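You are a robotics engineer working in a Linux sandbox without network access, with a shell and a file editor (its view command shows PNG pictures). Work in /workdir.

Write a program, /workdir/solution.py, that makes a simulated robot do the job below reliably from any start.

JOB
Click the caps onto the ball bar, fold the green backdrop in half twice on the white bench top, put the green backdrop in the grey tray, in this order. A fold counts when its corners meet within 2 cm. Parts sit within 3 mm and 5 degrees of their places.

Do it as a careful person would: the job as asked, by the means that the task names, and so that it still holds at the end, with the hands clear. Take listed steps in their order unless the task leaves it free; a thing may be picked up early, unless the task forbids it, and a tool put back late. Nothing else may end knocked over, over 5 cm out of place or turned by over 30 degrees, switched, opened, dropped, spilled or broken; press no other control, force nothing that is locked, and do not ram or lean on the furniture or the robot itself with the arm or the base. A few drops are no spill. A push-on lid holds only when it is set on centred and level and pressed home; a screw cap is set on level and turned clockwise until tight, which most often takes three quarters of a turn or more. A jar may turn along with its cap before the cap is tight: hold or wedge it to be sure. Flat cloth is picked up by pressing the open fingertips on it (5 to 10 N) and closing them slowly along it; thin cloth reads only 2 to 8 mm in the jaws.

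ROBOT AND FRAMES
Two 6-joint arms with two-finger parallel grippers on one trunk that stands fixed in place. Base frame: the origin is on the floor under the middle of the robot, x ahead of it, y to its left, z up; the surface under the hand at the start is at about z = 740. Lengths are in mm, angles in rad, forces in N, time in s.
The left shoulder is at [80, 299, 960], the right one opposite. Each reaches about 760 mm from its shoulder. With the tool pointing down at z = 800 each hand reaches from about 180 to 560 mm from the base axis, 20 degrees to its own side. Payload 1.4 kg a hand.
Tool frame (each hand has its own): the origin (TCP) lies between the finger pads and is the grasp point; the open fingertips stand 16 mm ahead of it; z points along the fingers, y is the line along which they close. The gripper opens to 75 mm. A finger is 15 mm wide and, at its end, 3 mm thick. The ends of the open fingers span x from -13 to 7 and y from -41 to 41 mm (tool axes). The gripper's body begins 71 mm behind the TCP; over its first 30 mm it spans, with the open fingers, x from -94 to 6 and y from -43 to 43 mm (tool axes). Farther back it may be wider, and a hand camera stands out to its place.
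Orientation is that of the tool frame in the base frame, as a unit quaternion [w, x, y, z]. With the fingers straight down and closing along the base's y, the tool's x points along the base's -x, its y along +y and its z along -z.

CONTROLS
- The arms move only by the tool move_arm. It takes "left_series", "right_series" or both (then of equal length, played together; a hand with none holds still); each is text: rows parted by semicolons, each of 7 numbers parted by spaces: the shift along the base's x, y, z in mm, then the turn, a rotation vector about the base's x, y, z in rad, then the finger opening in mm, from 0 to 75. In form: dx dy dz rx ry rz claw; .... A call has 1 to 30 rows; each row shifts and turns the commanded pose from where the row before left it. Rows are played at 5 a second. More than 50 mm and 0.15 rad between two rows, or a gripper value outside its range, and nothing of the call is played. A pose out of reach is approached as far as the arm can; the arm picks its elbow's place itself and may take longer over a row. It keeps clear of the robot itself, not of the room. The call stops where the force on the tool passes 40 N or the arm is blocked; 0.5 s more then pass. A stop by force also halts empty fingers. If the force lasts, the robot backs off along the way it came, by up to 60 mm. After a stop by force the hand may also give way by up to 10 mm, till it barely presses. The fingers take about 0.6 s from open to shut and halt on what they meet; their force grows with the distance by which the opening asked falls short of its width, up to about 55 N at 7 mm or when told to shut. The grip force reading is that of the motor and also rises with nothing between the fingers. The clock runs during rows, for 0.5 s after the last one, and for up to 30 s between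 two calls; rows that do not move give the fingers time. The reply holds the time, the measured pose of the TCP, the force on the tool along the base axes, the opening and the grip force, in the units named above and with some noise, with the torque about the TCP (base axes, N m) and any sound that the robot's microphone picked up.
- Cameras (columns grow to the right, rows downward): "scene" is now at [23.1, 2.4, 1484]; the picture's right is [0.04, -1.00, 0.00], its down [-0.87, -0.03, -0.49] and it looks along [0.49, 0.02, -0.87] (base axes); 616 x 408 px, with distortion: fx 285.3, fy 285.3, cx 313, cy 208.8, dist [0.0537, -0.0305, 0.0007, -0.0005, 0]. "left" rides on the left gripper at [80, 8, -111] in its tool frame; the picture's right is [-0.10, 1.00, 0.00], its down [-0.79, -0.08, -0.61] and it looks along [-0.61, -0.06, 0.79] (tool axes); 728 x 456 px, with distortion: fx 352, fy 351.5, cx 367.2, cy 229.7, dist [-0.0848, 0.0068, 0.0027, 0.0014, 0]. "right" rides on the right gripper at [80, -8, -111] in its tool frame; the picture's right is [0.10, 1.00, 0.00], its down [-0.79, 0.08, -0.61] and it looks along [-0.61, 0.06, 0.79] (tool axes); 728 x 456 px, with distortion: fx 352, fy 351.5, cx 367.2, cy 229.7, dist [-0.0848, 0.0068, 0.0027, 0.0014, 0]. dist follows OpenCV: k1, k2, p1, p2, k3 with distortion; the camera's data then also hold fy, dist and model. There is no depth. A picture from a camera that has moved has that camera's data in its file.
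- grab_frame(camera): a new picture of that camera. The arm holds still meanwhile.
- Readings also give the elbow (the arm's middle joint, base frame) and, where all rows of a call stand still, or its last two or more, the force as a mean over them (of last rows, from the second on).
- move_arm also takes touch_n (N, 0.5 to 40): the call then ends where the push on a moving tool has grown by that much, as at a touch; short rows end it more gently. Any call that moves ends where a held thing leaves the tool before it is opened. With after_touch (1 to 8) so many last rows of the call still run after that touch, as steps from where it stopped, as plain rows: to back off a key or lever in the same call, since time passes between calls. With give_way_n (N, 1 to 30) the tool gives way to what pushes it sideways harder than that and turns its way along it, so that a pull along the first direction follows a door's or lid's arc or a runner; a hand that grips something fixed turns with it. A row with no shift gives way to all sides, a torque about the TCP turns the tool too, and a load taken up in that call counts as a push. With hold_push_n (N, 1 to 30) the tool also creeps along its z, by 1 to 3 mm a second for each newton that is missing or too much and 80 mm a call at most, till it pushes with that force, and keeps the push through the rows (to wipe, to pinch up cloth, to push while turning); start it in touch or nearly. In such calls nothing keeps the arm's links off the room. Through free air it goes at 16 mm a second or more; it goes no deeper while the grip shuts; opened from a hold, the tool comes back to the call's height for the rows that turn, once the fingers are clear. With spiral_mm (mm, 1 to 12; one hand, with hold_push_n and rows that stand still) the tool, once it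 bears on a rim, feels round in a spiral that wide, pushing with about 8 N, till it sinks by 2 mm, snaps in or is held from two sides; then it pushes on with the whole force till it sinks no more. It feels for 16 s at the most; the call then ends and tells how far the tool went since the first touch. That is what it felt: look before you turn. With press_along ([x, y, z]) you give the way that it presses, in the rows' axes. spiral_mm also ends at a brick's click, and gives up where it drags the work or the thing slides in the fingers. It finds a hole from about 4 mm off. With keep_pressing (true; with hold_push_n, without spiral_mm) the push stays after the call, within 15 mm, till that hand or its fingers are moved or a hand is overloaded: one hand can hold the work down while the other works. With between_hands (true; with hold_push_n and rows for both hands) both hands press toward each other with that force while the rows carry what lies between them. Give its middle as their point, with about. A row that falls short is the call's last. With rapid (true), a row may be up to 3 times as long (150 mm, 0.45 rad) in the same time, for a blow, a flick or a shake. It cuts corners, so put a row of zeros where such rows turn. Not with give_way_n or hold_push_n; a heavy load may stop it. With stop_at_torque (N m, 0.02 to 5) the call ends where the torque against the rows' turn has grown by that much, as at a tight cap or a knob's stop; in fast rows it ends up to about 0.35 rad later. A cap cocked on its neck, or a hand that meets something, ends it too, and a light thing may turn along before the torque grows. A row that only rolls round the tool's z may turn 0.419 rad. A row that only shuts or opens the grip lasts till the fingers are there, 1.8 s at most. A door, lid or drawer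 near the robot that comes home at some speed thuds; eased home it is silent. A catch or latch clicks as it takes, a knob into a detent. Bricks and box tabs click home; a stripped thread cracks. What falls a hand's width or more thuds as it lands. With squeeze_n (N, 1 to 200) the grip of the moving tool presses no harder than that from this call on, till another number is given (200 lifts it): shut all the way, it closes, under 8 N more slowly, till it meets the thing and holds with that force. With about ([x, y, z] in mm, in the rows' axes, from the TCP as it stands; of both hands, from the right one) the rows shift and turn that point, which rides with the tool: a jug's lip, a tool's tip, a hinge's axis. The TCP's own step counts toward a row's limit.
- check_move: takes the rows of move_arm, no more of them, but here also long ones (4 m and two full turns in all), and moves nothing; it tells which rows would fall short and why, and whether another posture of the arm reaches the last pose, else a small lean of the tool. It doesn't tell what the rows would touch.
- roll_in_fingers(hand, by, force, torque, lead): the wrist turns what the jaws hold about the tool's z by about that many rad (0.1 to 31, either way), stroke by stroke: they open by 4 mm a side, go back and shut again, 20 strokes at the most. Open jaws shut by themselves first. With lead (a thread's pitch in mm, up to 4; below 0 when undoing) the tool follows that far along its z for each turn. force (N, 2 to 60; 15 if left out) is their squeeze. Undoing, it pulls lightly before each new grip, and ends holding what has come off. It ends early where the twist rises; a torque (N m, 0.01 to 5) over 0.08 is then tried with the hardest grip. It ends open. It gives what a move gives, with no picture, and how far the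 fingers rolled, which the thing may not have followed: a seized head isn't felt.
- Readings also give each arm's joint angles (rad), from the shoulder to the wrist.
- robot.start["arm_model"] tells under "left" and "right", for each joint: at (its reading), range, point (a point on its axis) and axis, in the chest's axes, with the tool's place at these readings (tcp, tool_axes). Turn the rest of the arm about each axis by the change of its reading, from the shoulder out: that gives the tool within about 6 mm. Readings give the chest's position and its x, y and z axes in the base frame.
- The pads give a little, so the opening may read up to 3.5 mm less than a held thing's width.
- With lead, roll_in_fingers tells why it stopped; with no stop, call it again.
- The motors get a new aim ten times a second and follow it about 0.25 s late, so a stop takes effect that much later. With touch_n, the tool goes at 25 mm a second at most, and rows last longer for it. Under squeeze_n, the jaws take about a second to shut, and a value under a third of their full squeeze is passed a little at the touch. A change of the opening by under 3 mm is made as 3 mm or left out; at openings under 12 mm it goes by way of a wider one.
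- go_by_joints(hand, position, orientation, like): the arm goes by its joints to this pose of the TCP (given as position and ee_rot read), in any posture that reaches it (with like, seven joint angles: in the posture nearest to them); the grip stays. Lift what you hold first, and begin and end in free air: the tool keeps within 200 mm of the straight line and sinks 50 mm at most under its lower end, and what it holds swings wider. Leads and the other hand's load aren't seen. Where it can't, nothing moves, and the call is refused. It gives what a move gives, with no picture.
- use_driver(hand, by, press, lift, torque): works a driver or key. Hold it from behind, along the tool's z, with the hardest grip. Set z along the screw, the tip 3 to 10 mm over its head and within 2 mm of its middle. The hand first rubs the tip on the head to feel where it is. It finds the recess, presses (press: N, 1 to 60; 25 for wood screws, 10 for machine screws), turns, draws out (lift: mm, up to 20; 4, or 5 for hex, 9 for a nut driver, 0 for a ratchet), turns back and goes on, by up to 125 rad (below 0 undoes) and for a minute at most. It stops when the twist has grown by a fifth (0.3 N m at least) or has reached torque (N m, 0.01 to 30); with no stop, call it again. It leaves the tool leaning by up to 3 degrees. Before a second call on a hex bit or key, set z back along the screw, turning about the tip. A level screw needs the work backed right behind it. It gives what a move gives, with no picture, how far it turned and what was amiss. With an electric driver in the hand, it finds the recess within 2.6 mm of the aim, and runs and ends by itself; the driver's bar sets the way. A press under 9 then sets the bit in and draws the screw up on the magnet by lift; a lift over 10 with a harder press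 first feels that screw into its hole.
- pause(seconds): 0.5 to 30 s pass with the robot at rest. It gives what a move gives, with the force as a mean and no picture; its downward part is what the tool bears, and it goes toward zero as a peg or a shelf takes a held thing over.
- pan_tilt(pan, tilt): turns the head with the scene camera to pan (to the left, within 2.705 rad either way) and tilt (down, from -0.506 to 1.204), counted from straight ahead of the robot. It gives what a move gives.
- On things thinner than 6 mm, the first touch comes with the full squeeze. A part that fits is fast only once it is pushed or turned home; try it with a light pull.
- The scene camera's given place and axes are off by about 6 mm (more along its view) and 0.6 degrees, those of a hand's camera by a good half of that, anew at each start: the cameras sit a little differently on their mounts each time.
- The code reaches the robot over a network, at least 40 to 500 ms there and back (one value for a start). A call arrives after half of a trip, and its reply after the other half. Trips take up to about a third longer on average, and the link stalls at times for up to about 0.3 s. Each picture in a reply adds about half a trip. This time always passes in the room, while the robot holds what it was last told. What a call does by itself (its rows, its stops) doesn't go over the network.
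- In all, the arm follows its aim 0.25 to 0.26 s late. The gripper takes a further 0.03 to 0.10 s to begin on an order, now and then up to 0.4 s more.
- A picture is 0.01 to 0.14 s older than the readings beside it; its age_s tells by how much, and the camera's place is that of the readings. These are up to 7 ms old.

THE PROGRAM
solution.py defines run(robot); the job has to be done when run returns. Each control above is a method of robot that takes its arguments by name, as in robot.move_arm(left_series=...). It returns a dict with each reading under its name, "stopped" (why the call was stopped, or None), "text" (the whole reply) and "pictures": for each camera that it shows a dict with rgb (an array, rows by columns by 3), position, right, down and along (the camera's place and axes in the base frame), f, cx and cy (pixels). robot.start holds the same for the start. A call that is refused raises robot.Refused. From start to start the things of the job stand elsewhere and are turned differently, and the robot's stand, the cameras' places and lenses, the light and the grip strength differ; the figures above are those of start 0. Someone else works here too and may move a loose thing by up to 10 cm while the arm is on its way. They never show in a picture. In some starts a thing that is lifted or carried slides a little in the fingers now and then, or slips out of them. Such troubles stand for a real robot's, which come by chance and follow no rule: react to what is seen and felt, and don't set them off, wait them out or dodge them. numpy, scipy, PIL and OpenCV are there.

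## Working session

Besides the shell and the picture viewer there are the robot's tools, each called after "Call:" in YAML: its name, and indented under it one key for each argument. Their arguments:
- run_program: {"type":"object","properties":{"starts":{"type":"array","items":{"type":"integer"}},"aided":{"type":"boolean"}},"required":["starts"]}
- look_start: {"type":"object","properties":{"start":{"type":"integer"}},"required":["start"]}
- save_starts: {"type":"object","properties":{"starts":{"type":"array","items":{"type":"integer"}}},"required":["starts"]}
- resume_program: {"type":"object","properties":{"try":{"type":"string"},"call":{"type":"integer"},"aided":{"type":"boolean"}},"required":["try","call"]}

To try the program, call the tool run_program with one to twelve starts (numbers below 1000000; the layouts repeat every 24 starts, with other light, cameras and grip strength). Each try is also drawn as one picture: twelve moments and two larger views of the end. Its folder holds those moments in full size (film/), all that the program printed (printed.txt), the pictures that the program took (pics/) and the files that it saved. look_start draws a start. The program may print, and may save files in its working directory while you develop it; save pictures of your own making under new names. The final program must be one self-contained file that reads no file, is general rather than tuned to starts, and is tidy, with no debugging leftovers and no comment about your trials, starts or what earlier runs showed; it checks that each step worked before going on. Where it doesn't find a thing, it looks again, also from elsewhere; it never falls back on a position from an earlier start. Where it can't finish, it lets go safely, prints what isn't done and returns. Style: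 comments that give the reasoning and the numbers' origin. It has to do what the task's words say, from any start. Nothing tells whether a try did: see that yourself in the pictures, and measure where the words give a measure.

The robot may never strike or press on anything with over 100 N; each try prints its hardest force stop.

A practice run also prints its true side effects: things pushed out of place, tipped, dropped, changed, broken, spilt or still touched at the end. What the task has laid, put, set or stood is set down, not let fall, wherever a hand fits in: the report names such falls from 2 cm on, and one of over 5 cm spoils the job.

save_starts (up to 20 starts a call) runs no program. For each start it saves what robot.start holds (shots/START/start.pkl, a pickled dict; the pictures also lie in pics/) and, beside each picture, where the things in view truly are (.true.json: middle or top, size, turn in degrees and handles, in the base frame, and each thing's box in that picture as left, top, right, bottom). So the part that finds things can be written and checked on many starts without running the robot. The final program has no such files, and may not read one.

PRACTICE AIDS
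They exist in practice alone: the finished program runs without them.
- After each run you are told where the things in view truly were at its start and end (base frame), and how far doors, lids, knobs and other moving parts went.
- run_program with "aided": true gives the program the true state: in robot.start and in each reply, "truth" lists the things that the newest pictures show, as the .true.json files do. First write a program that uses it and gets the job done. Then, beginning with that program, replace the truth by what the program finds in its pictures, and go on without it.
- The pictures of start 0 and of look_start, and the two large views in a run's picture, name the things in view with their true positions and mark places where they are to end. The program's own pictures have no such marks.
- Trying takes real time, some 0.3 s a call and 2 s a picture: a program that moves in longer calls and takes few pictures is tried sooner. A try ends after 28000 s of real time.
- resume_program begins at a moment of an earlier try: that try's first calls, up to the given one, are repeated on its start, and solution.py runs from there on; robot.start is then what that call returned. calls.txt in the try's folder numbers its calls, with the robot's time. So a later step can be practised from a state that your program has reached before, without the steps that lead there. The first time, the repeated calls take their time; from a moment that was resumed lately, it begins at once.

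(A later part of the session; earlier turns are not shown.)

```bash
cd /workdir && ls && cat src/a_base.py
```

```text
__pycache__
build.py
cams.pkl
dev.py
fing.pkl
fitcam.py
fiterr.py
fiterr0.py
fiterr2.py
fitfing.py
fitgeo.py
k0.py
kin.py
lib.py
mont.py
pics
plan.py
runs
shots
solution.py
src
start0
t1.py
t10.py
t2.py
t3.py
t4.py
t5.py
t6.py
t7.py
t8.py
t9.py
tab.py
v
vis.py
import cv2
import numpy as np
from scipy.spatial.transform import Rotation

# --------------------------------------------------------------------------------------
# Geometry. Lengths are in mm, angles in rad, and a pose is a pair (position, 3x3 axes).
# --------------------------------------------------------------------------------------

BENCH_Z = 740.0
UP = np.array([0.0, 0.0, 1.0])
SIDE = {"left": 1.0, "right": -1.0}
DEG = np.pi / 180


class Failure(Exception):
    """A step of the job cannot be finished."""


def unit(v):
    v = np.asarray(v, float)
    return v / (np.linalg.norm(v, axis=-1, keepdims=True) + 1e-12)


def turn(rotvec):
    return Rotation.from_rotvec(rotvec).as_matrix()


def turn_between(start, end):
    """The rotation vector, in base axes, that takes the axes `start` to `end`."""
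    return Rotation.from_matrix(end @ start.T).as_rotvec()


def turn_about(axis, angle):
    c, s = np.cos(angle), np.sin(angle)
    i, j = (axis + 1) % 3, (axis + 2) % 3
    m = np.eye(3)
    m[i, i], m[i, j], m[j, i], m[j, j] = c, -s, s, c
    return m


def level(angle):
    """The horizontal unit vector with this heading."""
    return np.array([np.cos(angle), np.sin(angle), 0.0])


def heading(v):
    return np.arctan2(v[1], v[0])


def tool_axes(yaw=0.0, lean=0.0, side=0.0):
    """Fingers down and closing along y, then leaned to the left, leaned forward and yawed."""
    return turn_about(2, yaw) @ turn_about(1, -lean) @ turn_about(0, side) @ np.diag([-1.0, 1, -1])


def shifted(pose, step):
    return pose[0] + step, pose[1]


def blend(a, b, t):
    return a[0] + t * (b[0] - a[0]), turn(t * turn_between(a[1], b[1])) @ a[1]


def cylinder(centre, axis, radius, length, count=40):
    """Points on the two end circles of a cylinder."""
    u = unit(np.cross(axis, [0.31, 0.52, 0.8]))
    a = np.linspace(0, 2 * np.pi, count, endpoint=False)[:, None]
    ring = centre + radius * (np.cos(a) * u + np.sin(a) * np.cross(axis, u))
    return np.vstack([ring + axis * length / 2, ring - axis * length / 2])


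def grid(*values):
    """All combinations of the values, one to a row."""
    return np.stack(np.meshgrid(*values, indexing="ij"), -1).reshape(-1, len(values)).astype(float)


def slopes(function, x, step):
    """A function's value at x and its Jacobian by forward differences."""
    value = function(x)
    return value, np.array([(function(x + d) - value) / h for d, h in zip(np.diag(step), step)]).T


# --------------------------------------------------------------------------------------
# Kinematics. The link lengths and joint ranges are those of robot.start["arm_model"];
# its third, fixed joint is left out.
# --------------------------------------------------------------------------------------

UPPER_ARM = 264.0
FOREARM = np.array([245.0, 0.0, 60.0])
WRIST_LINK = 74.0
HAND_LINK = np.array([44.0, 0.0, 166.3])  # wrist centre to TCP, in tool axes
FLANGE_TO_TOOL = np.array([[0, 0, 1.0], [0, 1, 0], [-1, 0, 0]])
JOINT_LOW = np.array([-2.583, -1.536, 0.035, -1.536, 0.035, -2.059])
JOINT_HIGH = np.array([3.019, 2.059, 3.054, 1.536, 3.107, 2.059])
JOINT_MIDDLE = np.array([0.0, 0.4, 1.5, 1.1, 1.57, 0.0])


def arm_root(hand):
    return np.array([60.0, 300.0 * SIDE[hand], 960.0])


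def arm_chain(hand, q):
    """A point on each joint's axis, the axes, and the tool's pose."""
    s = SIDE[hand]
    r = turn_about(2, -s * q[0])
    across = r[:, 1]
    shoulder = arm_root(hand) + 20 * r[:, 0]
    r = r @ turn_about(1, q[1])
    elbow = shoulder + UPPER_ARM * r[:, 2]
    r = r @ turn_about(1, q[2] - np.pi / 2)
    pitch = elbow + r @ FOREARM
    r = r @ turn_about(1, q[3])
    wrist = pitch + WRIST_LINK * r[:, 0]
    tool = r @ turn_about(2, s * (q[4] - np.pi / 2)) @ turn_about(0, -s * q[5]) @ FLANGE_TO_TOOL
    points = np.array([arm_root(hand), shoulder, elbow, pitch, wrist, wrist])
    axes = np.array([-s * UP, across, across, across, s * r[:, 2], -s * tool[:, 2]])
    return points, axes, (wrist + tool @ HAND_LINK, tool)


def forward(hand, q):
    return arm_chain(hand, q)[2]


def inverse(hand, position, axes):
    """Elbow-up joint angles for one pose or many, and the reach left over (mm)."""
    s = SIDE[hand]
    w = position - axes @ HAND_LINK - arm_root(hand)
    azimuth = np.arctan2(w[..., 1], w[..., 0])
    c, n = np.cos(azimuth)[..., None], np.sin(azimuth)[..., None]
    outward = c * axes[..., 0, :] + n * axes[..., 1, :]
    sideways = c * axes[..., 1, :] - n * axes[..., 0, :]
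    yaw = np.arcsin(np.clip(sideways[..., 2], -1, 1))
    roll = np.arctan2(sideways[..., 0], sideways[..., 1])
    pitch = np.pi / 2 + np.arctan2(-outward[..., 2], -axes[..., 2, 2])
    u = np.hypot(w[..., 0], w[..., 1]) - 20 - WRIST_LINK * np.cos(pitch)
    v = w[..., 2] + WRIST_LINK * np.sin(pitch)
    a, b = UPPER_ARM, np.linalg.norm(FOREARM)
    bend = np.arccos(np.clip((u * u + v * v - a * a - b * b) / (2 * a * b), -1, 1))
    shoulder = np.arctan2(u, v) - np.arctan2(b * np.sin(bend), a + b * np.cos(bend))
    elbow = bend + np.arctan2(FOREARM[2], FOREARM[0])
    q = [-s * azimuth, shoulder, elbow, pitch - shoulder - elbow + np.pi / 2, np.pi / 2 + s * yaw, -s * roll]
    return np.stack(q, -1), a + b - np.hypot(u, v)
```

```bash
cd /workdir && cat src/b_vision.py && cat build.py
```

```text
# --------------------------------------------------------------------------------------
# Pictures
# --------------------------------------------------------------------------------------

# Straight pieces of the open left gripper's outline, clockwise as its camera sees them:
# start and end in tool axes, triangulated from pictures of the open and shut fingers.
# The right gripper is its mirror image.
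FINGER_OUTLINE = np.array([
    [-38.6, -60.5, -60.6, 6.3, -60.2, -60.9], [7.2, -60.4, -51.3, 7.1, -44.5, -13.1],
    [7.2, -43.1, -8.6, 7.0, -39.4, 13.4], [6.7, -38.9, 15.4, 6.6, -37.0, 14.6],
    [-9.7, -38.4, 17.1, -54.5, -40.1, -38.1], [0.1, -19.1, -68.7, 0.1, 0.9, -68.7],
    [7.1, 7.9, -62.1, 6.2, 25.2, -61.6], [-38.8, 38.0, -29.1, -2.3, 35.8, 10.3],
    [6.8, 37.4, 14.6, 7.1, 38.8, 14.7], [7.1, 39.5, 12.6, 7.1, 43.4, -8.7],
    [7.2, 44.3, -12.9, 7.4, 58.3, -46.6], [6.9, 59.6, -51.2, 6.7, 59.8, -65.5],
    [3.6, 61.2, -67.4, -33.0, 61.1, -67.4]]).reshape(-1, 2, 3)
# A finger is a tapering plate. For some z: the x of its back edge and its thickness.
# Its front edge is at x = 7 throughout.
FINGER_SECTIONS = [(16, -7, 3), (6, -17, 4.5), (-6, -28, 6), (-20, -41, 10), (-32, -53, 15),
                   (-42, -66, 19), (-52, -94, 24), (-70, -94, 24)]
BLUR_SHRINK = 0.5  # px by which glare from the white bench eats into a dark or red outline


def gripper_parts(opening):
    """Convex pieces, in tool axes, that cover what a hand camera sees of its own gripper."""
    parts = [grid((-60, 6), (-62, 62), (-68, -100))]
    for s in (1, -1):
        for pair in ((0, 2), (2, 5), (5, 7)):
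            sections = [FINGER_SECTIONS[i] for i in pair]
            parts.append(np.vstack([grid((max(x, -66), 7.5), s * (opening / 2 + np.array([0, t])), [z])
                                    for z, x, t in sections]))
        parts.append(grid((-30, 7), s * (opening / 2 + np.array([-36, 25])), (-61, -76)))
    return parts


def grown(mask, pixels):
    disc = cv2.getStructuringElement(cv2.MORPH_ELLIPSE, (2 * pixels + 1,) * 2)
    return cv2.dilate(mask.astype(np.uint8), disc) > 0


class View:
    """One picture with its lens model and the best estimate of the camera's pose."""

    def __init__(self, camera, picture):
        self.camera = camera
        self.rgb = np.asarray(picture["rgb"])
        self.focal = np.array([picture["f"], picture.get("fy", picture["f"])], float)
        self.centre = np.array([picture["cx"], picture["cy"]], float)
        self.dist = np.array(picture.get("dist", np.zeros(5)), float)
        u, _, v = np.linalg.svd(np.array([picture[k] for k in ("right", "down", "along")], float).T)
        self.read_pose = (np.array(picture["position"], float), u @ v)
        self.pose = self.read_pose
        self.hidden = np.zeros(self.rgb.shape[:2], bool)
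        r, g, b = cv2.split(cv2.GaussianBlur(self.rgb.astype(np.float32) / 255, (0, 0), 0.8))
        # Each field is high inside the kind of thing it is named for.
        self.field = {"red": r - np.maximum(g, b), "green": g - np.maximum(r, b),
                      "dark": -np.maximum(r, np.maximum(g, b)), "white": np.minimum(r, np.minimum(g, b))}
        # Ratios do not change with the light; the 0.1 keeps grain in black things out.
        self.red = self.field["red"] > 0.3 * (r + 0.1)
        self.green = self.field["green"] > 0.14 * (g + 0.1)

    def flat(self, points, pose=None):
        """Undistorted image coordinates (x / z, y / z) of points in space."""
        position, axes = self.pose if pose is None else pose
        local = (points - position) @ axes
        return local[..., :2] / np.maximum(local[..., 2:], 1.0)

    def distort(self, flat):
        k1, k2, p1, p2, k3 = self.dist
        x, y = np.moveaxis(flat, -1, 0)
        r = np.minimum(x * x + y * y, 2.0)  # the polynomial folds back outside the picture
        gain = 1 + r * (k1 + r * (k2 + r * k3))
        skew = np.minimum(1, 2.0 / (x * x + y * y + 1e-9))
        bent = np.stack([x * gain + skew * (2 * p1 * x * y + p2 * (3 * x * x + y * y)),
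                         y * gain + skew * (2 * p2 * x * y + p1 * (x * x + 3 * y * y))], -1)
        return np.clip(bent * self.focal + self.centre, -5000, 5000)

    def pixels(self, points, pose=None):
        return self.distort(self.flat(points, pose))

    def on_plane(self, pixels, z):
        """Where the rays through these pixels meet the level z."""
        pixels = np.asarray(pixels, float)
        flat = (pixels - self.centre) / self.focal
        for _ in range(8):
            flat = flat + (pixels - self.distort(flat)) / self.focal
        ray = np.concatenate([flat, np.ones_like(flat[..., :1])], -1) @ self.pose[1].T
        return self.pose[0] + ray * (z - self.pose[0][2]) / np.minimum(ray[..., 2:], -0.02)

    @staticmethod
    def sample(image, pixels, outside):
        """The image's values at the nearest pixels."""
        x, y = np.moveaxis(np.rint(pixels).astype(int), -1, 0)
        inside = (x >= 0) & (y >= 0) & (x < image.shape[1]) & (y < image.shape[0])
        return np.where(inside, image[y * inside, x * inside], outside)

    def sees(self, points):
        return ~self.sample(self.hidden, self.pixels(points), True)

    def cover(self, bodies, pose=None, grow=0):
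        """The mask of the pixels that these convex bodies (clouds of points) cover."""
        mask = np.zeros(self.hidden.shape, np.uint8)
        for body in bodies:
            rim = self.outline(body, pose, gap=6, whole=True)[1]
            if len(rim):
                cv2.fillPoly(mask, [np.rint(rim).astype(np.int32)], 1)
        return grown(mask, grow)

    def outline(self, body, pose=None, gap=4, whole=False):
        """Points along a convex body's silhouette, with their pixels and outward normals."""
        pose = self.pose if pose is None else pose
        depth = (body - pose[0]) @ pose[1][:, 2]
        body, depth = body[depth > 10], depth[depth > 10]
        if len(body) < 3:
            return np.zeros((0, 3)), np.zeros((0, 2)), np.zeros((0, 2))
        flat = self.flat(body, pose)
        hull = cv2.convexHull(flat.astype(np.float32), returnPoints=False)[:, 0]
        a, b = hull, np.roll(hull, -1)
        run = np.r_[0, np.cumsum(np.linalg.norm(flat[b] - flat[a], axis=1))]
        spots = np.linspace(0, run[-1], int(min(run[-1] * self.focal[0] / gap, 500)) + 8, endpoint=False)
        if whole:
            spots = np.union1d(spots, run[:-1])
        k = np.clip(np.searchsorted(run, spots, "right") - 1, 0, len(a) - 1)
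        a, b, t = a[k], b[k], (spots - run[k]) / (run[k + 1] - run[k] + 1e-12)
        t = t * depth[a] / (t * depth[a] + (1 - t) * depth[b])
        points = body[a] + t[:, None] * (body[b] - body[a])
        here = self.flat(points, pose)
        pixels = self.distort(here)
        tangent = unit(self.distort(here + 1e-3 * unit(flat[b] - flat[a])) - pixels)
        return points, pixels, tangent[:, ::-1] * [1, -1]

    def find_edges(self, kind, pixels, normals, reach, hidden):
        """The steepest fall of a field along each normal: its pixel, and the fall over 2 px."""
        if not len(pixels):
            return pixels, np.zeros(0)
        steps = np.arange(-reach - 1.5, reach + 1.6, 0.5)
        spots = (pixels[:, None] + steps[:, None] * normals[:, None]).astype(np.float32)
        profile = cv2.remap(self.field[kind], spots[..., 0], spots[..., 1], cv2.INTER_LINEAR,
                            borderMode=cv2.BORDER_REPLICATE)
        blind = self.sample(hidden, spots, True)
        fall = np.where(blind[:, :-4] | blind[:, 4:], 0, profile[:, :-4] - profile[:, 4:])
        k, rows = fall[:, 1:-1].argmax(1) + 1, np.arange(len(fall))
        before, peak, after = fall[rows, k - 1], fall[rows, k], fall[rows, k + 1]
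        is_peak = (np.minimum(before, after) > 0) & (peak >= np.maximum(before, after))
        offset = steps[k + 2] + is_peak * 0.25 * (before - after) / np.minimum(before - 2 * peak + after, -1e-6)
        return pixels + offset[:, None] * normals, peak * is_peak


def robust_step(misfit, x, prior, step, scale, noise=1.5):
    """Gauss-Newton steps on pixel misfits with Cauchy weights, with a zero-mean prior on x.

    `prior` is an information matrix. Neighbouring edge points err together, hence a noise
    of 1.5 px although each is found to 0.3 px. Gives x, its information and the misfits.
    """
    for _ in range(3):
        r, jacobian = slopes(misfit, x, step)
        weighted = jacobian.T / (1 + (r / scale) ** 2) / noise ** 2
        information = weighted @ jacobian + prior
        x = x - np.linalg.solve(information, weighted @ r + prior @ x)
    return x, information, misfit(x)


def nudged(pose, x):
    """A pose shifted by x[:3] and turned by x[3:6], both along its parent's axes."""
    return pose[0] + x[:3], turn(x[3:6]) @ pose[1]


POSE_STEP = np.array([0.1] * 3 + [3e-4] * 3)


def nominal_mount(hand):
    """A hand camera's pose in tool axes as the robot reports it."""
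    s = SIDE[hand]
    along = unit([-0.6094, -0.0597 * s, 0.7906])
    right = unit(np.cross([-0.7869, -0.0771 * s, -0.6123], along))
    return np.array([80.5, 7.7 * s, -110.8]), np.c_[right, np.cross(along, right), along]


def fit_mount(view):
    """The camera's true pose in tool axes, from the outline of the fully open fingers."""
    s, nominal = SIDE[view.camera], nominal_mount(view.camera)
    ends = FINGER_OUTLINE * [1, s, 1]
    counts = np.clip(np.linalg.norm(ends[:, 1] - ends[:, 0], axis=1) / 4, 3, 14).astype(int)
    points = np.vstack([np.linspace(a, b, n) for (a, b), n in zip(ends, counts)])
    pixels = view.pixels(points, nominal)
    ahead = view.pixels(points + 0.01 * np.repeat(ends[:, 1] - ends[:, 0], counts, 0), nominal)
    normals = s * unit(ahead - pixels)[:, ::-1] * [1, -1]
    # The mount is some mm off, up to 30 px on the fingers: search before fitting.
    shifts = grid(*[np.arange(-9, 9.1, 1.0)] * 3)
    trial = view.pixels(points - shifts[:, None], nominal)
    contrast = sum(w * view.sample(view.field["dark"], trial - w * 4 * normals, -0.5) for w in (1, -1))
    x = np.r_[shifts[np.clip(contrast, -0.25, 0.25).sum(1).argmax()], 0, 0, 0]
    prior = np.diag(1 / np.array([2.5] * 3 + [0.3 * DEG] * 3) ** 2)
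    for reach in (6, 4, 2, 2):
        found, strength = view.find_edges("dark", view.pixels(points, nudged(nominal, x)), normals, reach,
                                          np.zeros_like(view.hidden))

        def misfit(y):
            return (((view.pixels(points, nudged(nominal, y)) - found) * normals).sum(1) + 0.65)[strength > 0.06]

        x, _, r = robust_step(misfit, x, prior, POSE_STEP, reach / 3, noise=0.7)
    return nudged(nominal, x), np.sum(np.abs(r) < 1) / len(points)


# --------------------------------------------------------------------------------------
# The ball bar and the caps, with sizes measured in calibrated pictures
# --------------------------------------------------------------------------------------

BAR_LENGTH, BAR_WIDTH, BAR_TOP = 260.0, 44.0, BENCH_Z + 17.5
BALL_SPOTS, BALL_RADIUS, BALL_Z = (-105.0, -35.0, 35.0, 105.0), 15.0, BENCH_Z + 46.5
COLLAR_RADIUS, COLLAR_TOP = 16.0, BENCH_Z + 24.0  # the bright disc at the foot of each stem
CAP_RADIUS, CAP_LENGTH = 19.0, 50.0
SEATED_Z = BAR_TOP + CAP_LENGTH / 2


def bar_points(bar, local):
    """Points given along the bar, across it and by height, for a bar pose (x, y, heading)."""
    return np.asarray(local, float) @ turn_about(2, bar[2]).T + [bar[0], bar[1], 0]


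def cap_body(centre, axis):
    """A cap's silhouette shape; both of its ends have a small bevel."""
    return np.vstack([cylinder(centre, axis, CAP_RADIUS, CAP_LENGTH - 2.5),
                      cylinder(centre, axis, CAP_RADIUS - 1.2, CAP_LENGTH - 0.5)])


def bar_bodies(bar, eye, capped):
    """(kind, points) for the convex parts of the bar that a camera at `eye` can see."""
    slab = np.vstack([grid((-a, a), (-b, b), (BENCH_Z, BAR_TOP))
                      for a, b in ((BAR_LENGTH / 2, BAR_WIDTH / 2 - 2), (BAR_LENGTH / 2 - 2, BAR_WIDTH / 2))])
    bodies = [("dark", bar_points(bar, slab))]
    for k, along in enumerate(BALL_SPOTS):
        ball, collar, seat = bar_points(bar, [[along, 0, z] for z in (BALL_Z, COLLAR_TOP - 3, SEATED_Z)])
        if k in capped:
            bodies.append(("red", cap_body(seat, UP)))
            continue
        sight = ball - eye
        near = BALL_RADIUS ** 2 / (sight @ sight)
        bodies.append(("white", cylinder(ball - near * sight, unit(sight), BALL_RADIUS * np.sqrt(1 - near), 0)))
        bodies.append(("collar", cylinder(collar, UP, COLLAR_RADIUS, 6)))
    return bodies


def search_bar(view, poses):
    """How well each bar pose fits: dark between the balls, bright balls, bright bench around."""
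    dark = [[x, y, BAR_TOP] for x in (-126, -70, 0, 70, 126) for y in (-15, 15)]
    dark += [[x, y, BAR_TOP - 4] for x in (-105, -35, 35, 105) for y in (-20, 20)]
    around = [[x, y, BENCH_Z + 8] for x in (-110, -70, 0, 70, 110) for y in (-38, 38)]
    around += [[x, y, BENCH_Z + 8] for x in (-146, 146) for y in (-12, 12)]
    c, s = np.cos(poses[:, 2:]), np.sin(poses[:, 2:])
    value = -view.field["dark"] / np.percentile(-view.field["dark"], 80)
    brightness = np.where(view.red, 1, np.clip((value - 0.35) / 0.35, 0, 1))
    brightness = np.where(view.hidden, 0.5, brightness)
    score = 0
    for local, sign in ((dark, -1), (around, 1), ([[x, 0, BALL_Z] for x in BALL_SPOTS], 1)):
        x, y, z = np.array(local, float).T
        points = np.stack([poses[:, :1] + c * x - s * y, poses[:, 1:2] + s * x + c * y, 0 * c + z], -1)
        score = score + sign * (2 * view.sample(brightness, view.pixels(points), 0.5) - 1).mean(1) / 3
    return score


# --------------------------------------------------------------------------------------
# Self-calibration
# --------------------------------------------------------------------------------------

class Calibration:
    """A Kalman filter over the errors of the readings and the places of fixed landmarks.

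    A joint's true angle is its reading plus an offset (up to 4 degrees), a share of its
    travel, and play that depends on which way the motor pulls. Each picture of the bar, or
    of the cloth's corners, measures the camera's true pose and so corrects these.
    """

    ARM_SPREAD = np.r_[[2.5 * DEG] * 6, [0.6 * DEG] * 6, [0.08 * DEG] * 6, 1.0, 1.0, 2.0]
    USUAL_PLAY = np.array([-0.2, -0.09, -0.02, -0.1, -0.1, -0.07]) * DEG
    INDEX = {"left": np.arange(21), "right": np.arange(21, 42), "scene": np.arange(42, 48),
             "bar": np.arange(48, 51), "cloth": np.arange(51, 59)}
    VIEW_SPREAD = np.array([0.5] * 3 + [0.15 * DEG] * 3)  # what the model leaves unexplained

    def __init__(self):
        spread = np.r_[self.ARM_SPREAD, self.ARM_SPREAD, [5.0] * 3, [0.6 * DEG] * 3, np.ones(11)]
        self.x = np.zeros(len(spread))
        self.cov = np.diag(spread ** 2)
        self.mount = {hand: nominal_mount(hand) for hand in SIDE}

    @property
    def bar(self):
        return self.x[self.INDEX["bar"]]

    def set_landmark(self, name, value, spread):
        i = self.INDEX[name]
        self.x[i] = np.ravel(value)
        self.cov[i, :] = self.cov[:, i] = 0
        self.cov[i, i] = np.square(spread)

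    def joint_error(self, hand, q, pull, x=None):
        e = (self.x if x is None else x)[self.INDEX[hand]]
        return e[:6] + e[6:12] * (q - JOINT_MIDDLE) + (e[12:18] + self.USUAL_PLAY) * pull

    def tool_pose(self, hand, q, pull, x=None):
        position, axes = forward(hand, q + self.joint_error(hand, q, pull, x))
        return position + axes @ (self.x if x is None else x)[self.INDEX[hand][18:]], axes

    def motor_angles(self, hand, pose):
        """The readings at which the tool truly has this pose, and the reach left over."""
        q, spare = inverse(hand, pose[0] - pose[1] @ self.x[self.INDEX[hand][18:]], pose[1])
        return q - self.joint_error(hand, q, 0), spare

    def camera_pose(self, view, x=None):
        if view.camera == "scene":
            e = (self.x if x is None else x)[self.INDEX["scene"]]
            position, axes = view.read_pose
            return position + axes @ e[:3], axes @ turn(e[3:])
        position, axes = self.tool_pose(view.camera, view.q, view.pull, x)
        offset, facing = self.mount[view.camera]
        return position + axes @ offset, axes @ facing

    def local_problem(self, view, landmark):
        """The view's unknowns are its camera's pose and one landmark: their slopes and spread."""
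        pose = self.camera_pose(view)
        used = np.r_[self.INDEX[view.camera], self.INDEX[landmark]]

        def local(values):
            x = self.x.copy()
            x[used] = values
            position, axes = self.camera_pose(view, x)
            return np.r_[position, turn_between(pose[1], axes), x[self.INDEX[landmark]]]

        link = np.zeros((6 + len(self.INDEX[landmark]), len(self.x)))
        link[:, used] = slopes(local, self.x[used], np.full(len(used), 1e-4))[1]
        spread = link @ self.cov @ link.T
        spread[:6, :6] += np.diag(self.VIEW_SPREAD ** 2)
        return pose, link, np.linalg.inv(spread)

    def absorb(self, link, prior, step, information):
        """Carries the solution of a view's local problem over to the whole state."""
        gain = self.cov @ link.T @ prior
        self.x = self.x + gain @ step
        self.cov = self.cov - gain @ (np.linalg.inv(prior) - np.linalg.inv(information)) @ gain.T
        self.cov = (self.cov + self.cov.T) / 2

    def see_bar(self, view, capped=(), unsure=()):
        """Fits the bar's outlines in a view and learns from them. True if they fitted.

        `capped` are the balls with a seated cap; what stands at those in `unsure` is ignored.
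        """
        pose, link, prior = self.local_problem(view, "bar")
        bar = self.bar
        ignored = view.hidden | view.cover([cylinder(bar_points(bar, [BALL_SPOTS[k], 0, BALL_Z + 5]), UP, 27, 70)
                                            for k in unsure], pose)
        not_red = ignored | grown(view.red, 2)

        def edges(x, reach):
            camera, place = nudged(pose, x), bar + x[6:]
            bodies = bar_bodies(place, camera[0], capped)
            covers = [view.cover([body], camera, 2) for _, body in bodies]
            ranges = [np.linalg.norm(body.mean(0) - camera[0]) for _, body in bodies]
            rows = []
            for i, (kind, body) in enumerate(bodies):
                if kind == "collar":
                    continue
                points, pixels, normals = view.outline(body, camera)
                keep = ~view.sample(ignored if kind == "red" else not_red, pixels, True)
                for j, (other, _) in enumerate(bodies):
                    if j not in (0, i) and (i == 0 or other == "collar" or ranges[j] < ranges[i]):
                        keep &= ~view.sample(covers[j], pixels, False)
                if kind == "white":  # a ball stands out only against the dark bar
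                    keep &= view.sample(covers[0], pixels + 5 * normals, False)
                points, pixels, normals = points[keep], pixels[keep], normals[keep]
                found, strength = view.find_edges(kind, pixels, normals, reach, ignored if kind == "red" else not_red)
                local = (points - [place[0], place[1], 0]) @ turn_about(2, place[2])
                rows.append(np.c_[local, found, normals, strength, np.full(len(found), BLUR_SHRINK * (kind != "white")),
                                  np.full(len(found), kind == "red")])
            return np.vstack(rows)

        # Start from the picture shift, within what is still uncertain, that meets most edges.
        rows = edges(np.zeros(9), 1)
        if len(rows) < 30:
            return False
        spread = np.linalg.inv(prior)
        middle = rows[:, :3].mean(0)
        _, move = slopes(lambda x: view.pixels(bar_points(bar + x[6:], middle), nudged(pose, x)), np.zeros(9),
                         np.r_[POSE_STEP, 0.1, 0.1, 3e-4])
        doubt = move @ spread @ move.T
        span = np.clip(3 * np.sqrt(np.diag(doubt)), 4, 70)
        shifts = grid(*[np.arange(-s, s + 1, 2.0) for s in span])
        spots = view.pixels(bar_points(bar, rows[:, :3]), pose) + shifts[:, None]
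        sign = np.where(rows[:, 8] > 0, 1, -1)
        fall = 0
        for side in (1, -1):
            probe = spots - 3.5 * side * rows[:, 5:7]
            value = np.where(rows[:, 9] > 0, view.sample(view.field["red"], probe, np.nan),
                             sign * view.sample(view.field["dark"], probe, np.nan))
            fall = fall + side * np.where(view.sample(view.hidden, probe, True), np.nan, value)
        best = shifts[np.clip(np.nan_to_num(fall), -0.3, 0.3).sum(1).argmax()]
        x = spread @ move.T @ np.linalg.solve(doubt + np.eye(2), best)

        for reach in (9, 6, 4, 2, 2):
            rows = edges(x, reach)
            expected, rows = len(rows), rows[rows[:, 7] > 0.08]
            if len(rows) < 25:
                return False

            def misfit(y):
                gap = view.pixels(bar_points(bar + y[6:], rows[:, :3]), nudged(pose, y)) - rows[:, 3:5]
                return (gap * rows[:, 5:7]).sum(1) - rows[:, 8]

            x, information, r = robust_step(misfit, x, prior, np.r_[POSE_STEP, 0.1, 0.1, 3e-4], reach / 3)
        view.bar_fit = (np.sum(np.abs(r) < 1.2) / expected, x @ prior @ x, expected)  #DEV
        if np.sum(np.abs(r) < 1.2) < 0.6 * expected or x @ prior @ x > 80:
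            return False
        self.absorb(link, prior, x, information)
        view.pose = nudged(pose, x)
        return True
import glob,sys,re
final='final' in sys.argv
s=''.join(open(f).read() for f in sorted(glob.glob('/workdir/src/[a-y]_*.py')))
if final:
    s=re.sub(r'(?ms)^[ ]*#DEV\{\n.*?#DEV\}\n','',s)
    s=''.join(l for l in s.splitlines(True) if '#DEV' not in l)
    open('/workdir/solution.py','w').write(s)
else:
    open('/workdir/lib.py','w').write(s)
    ex=[a for a in sys.argv[1:] if a.endswith('.py')]
    if ex or 'dev' in sys.argv: open('/workdir/solution.py','w').write(s+''.join('\n\n'+open(e).read() for e in ex))
```

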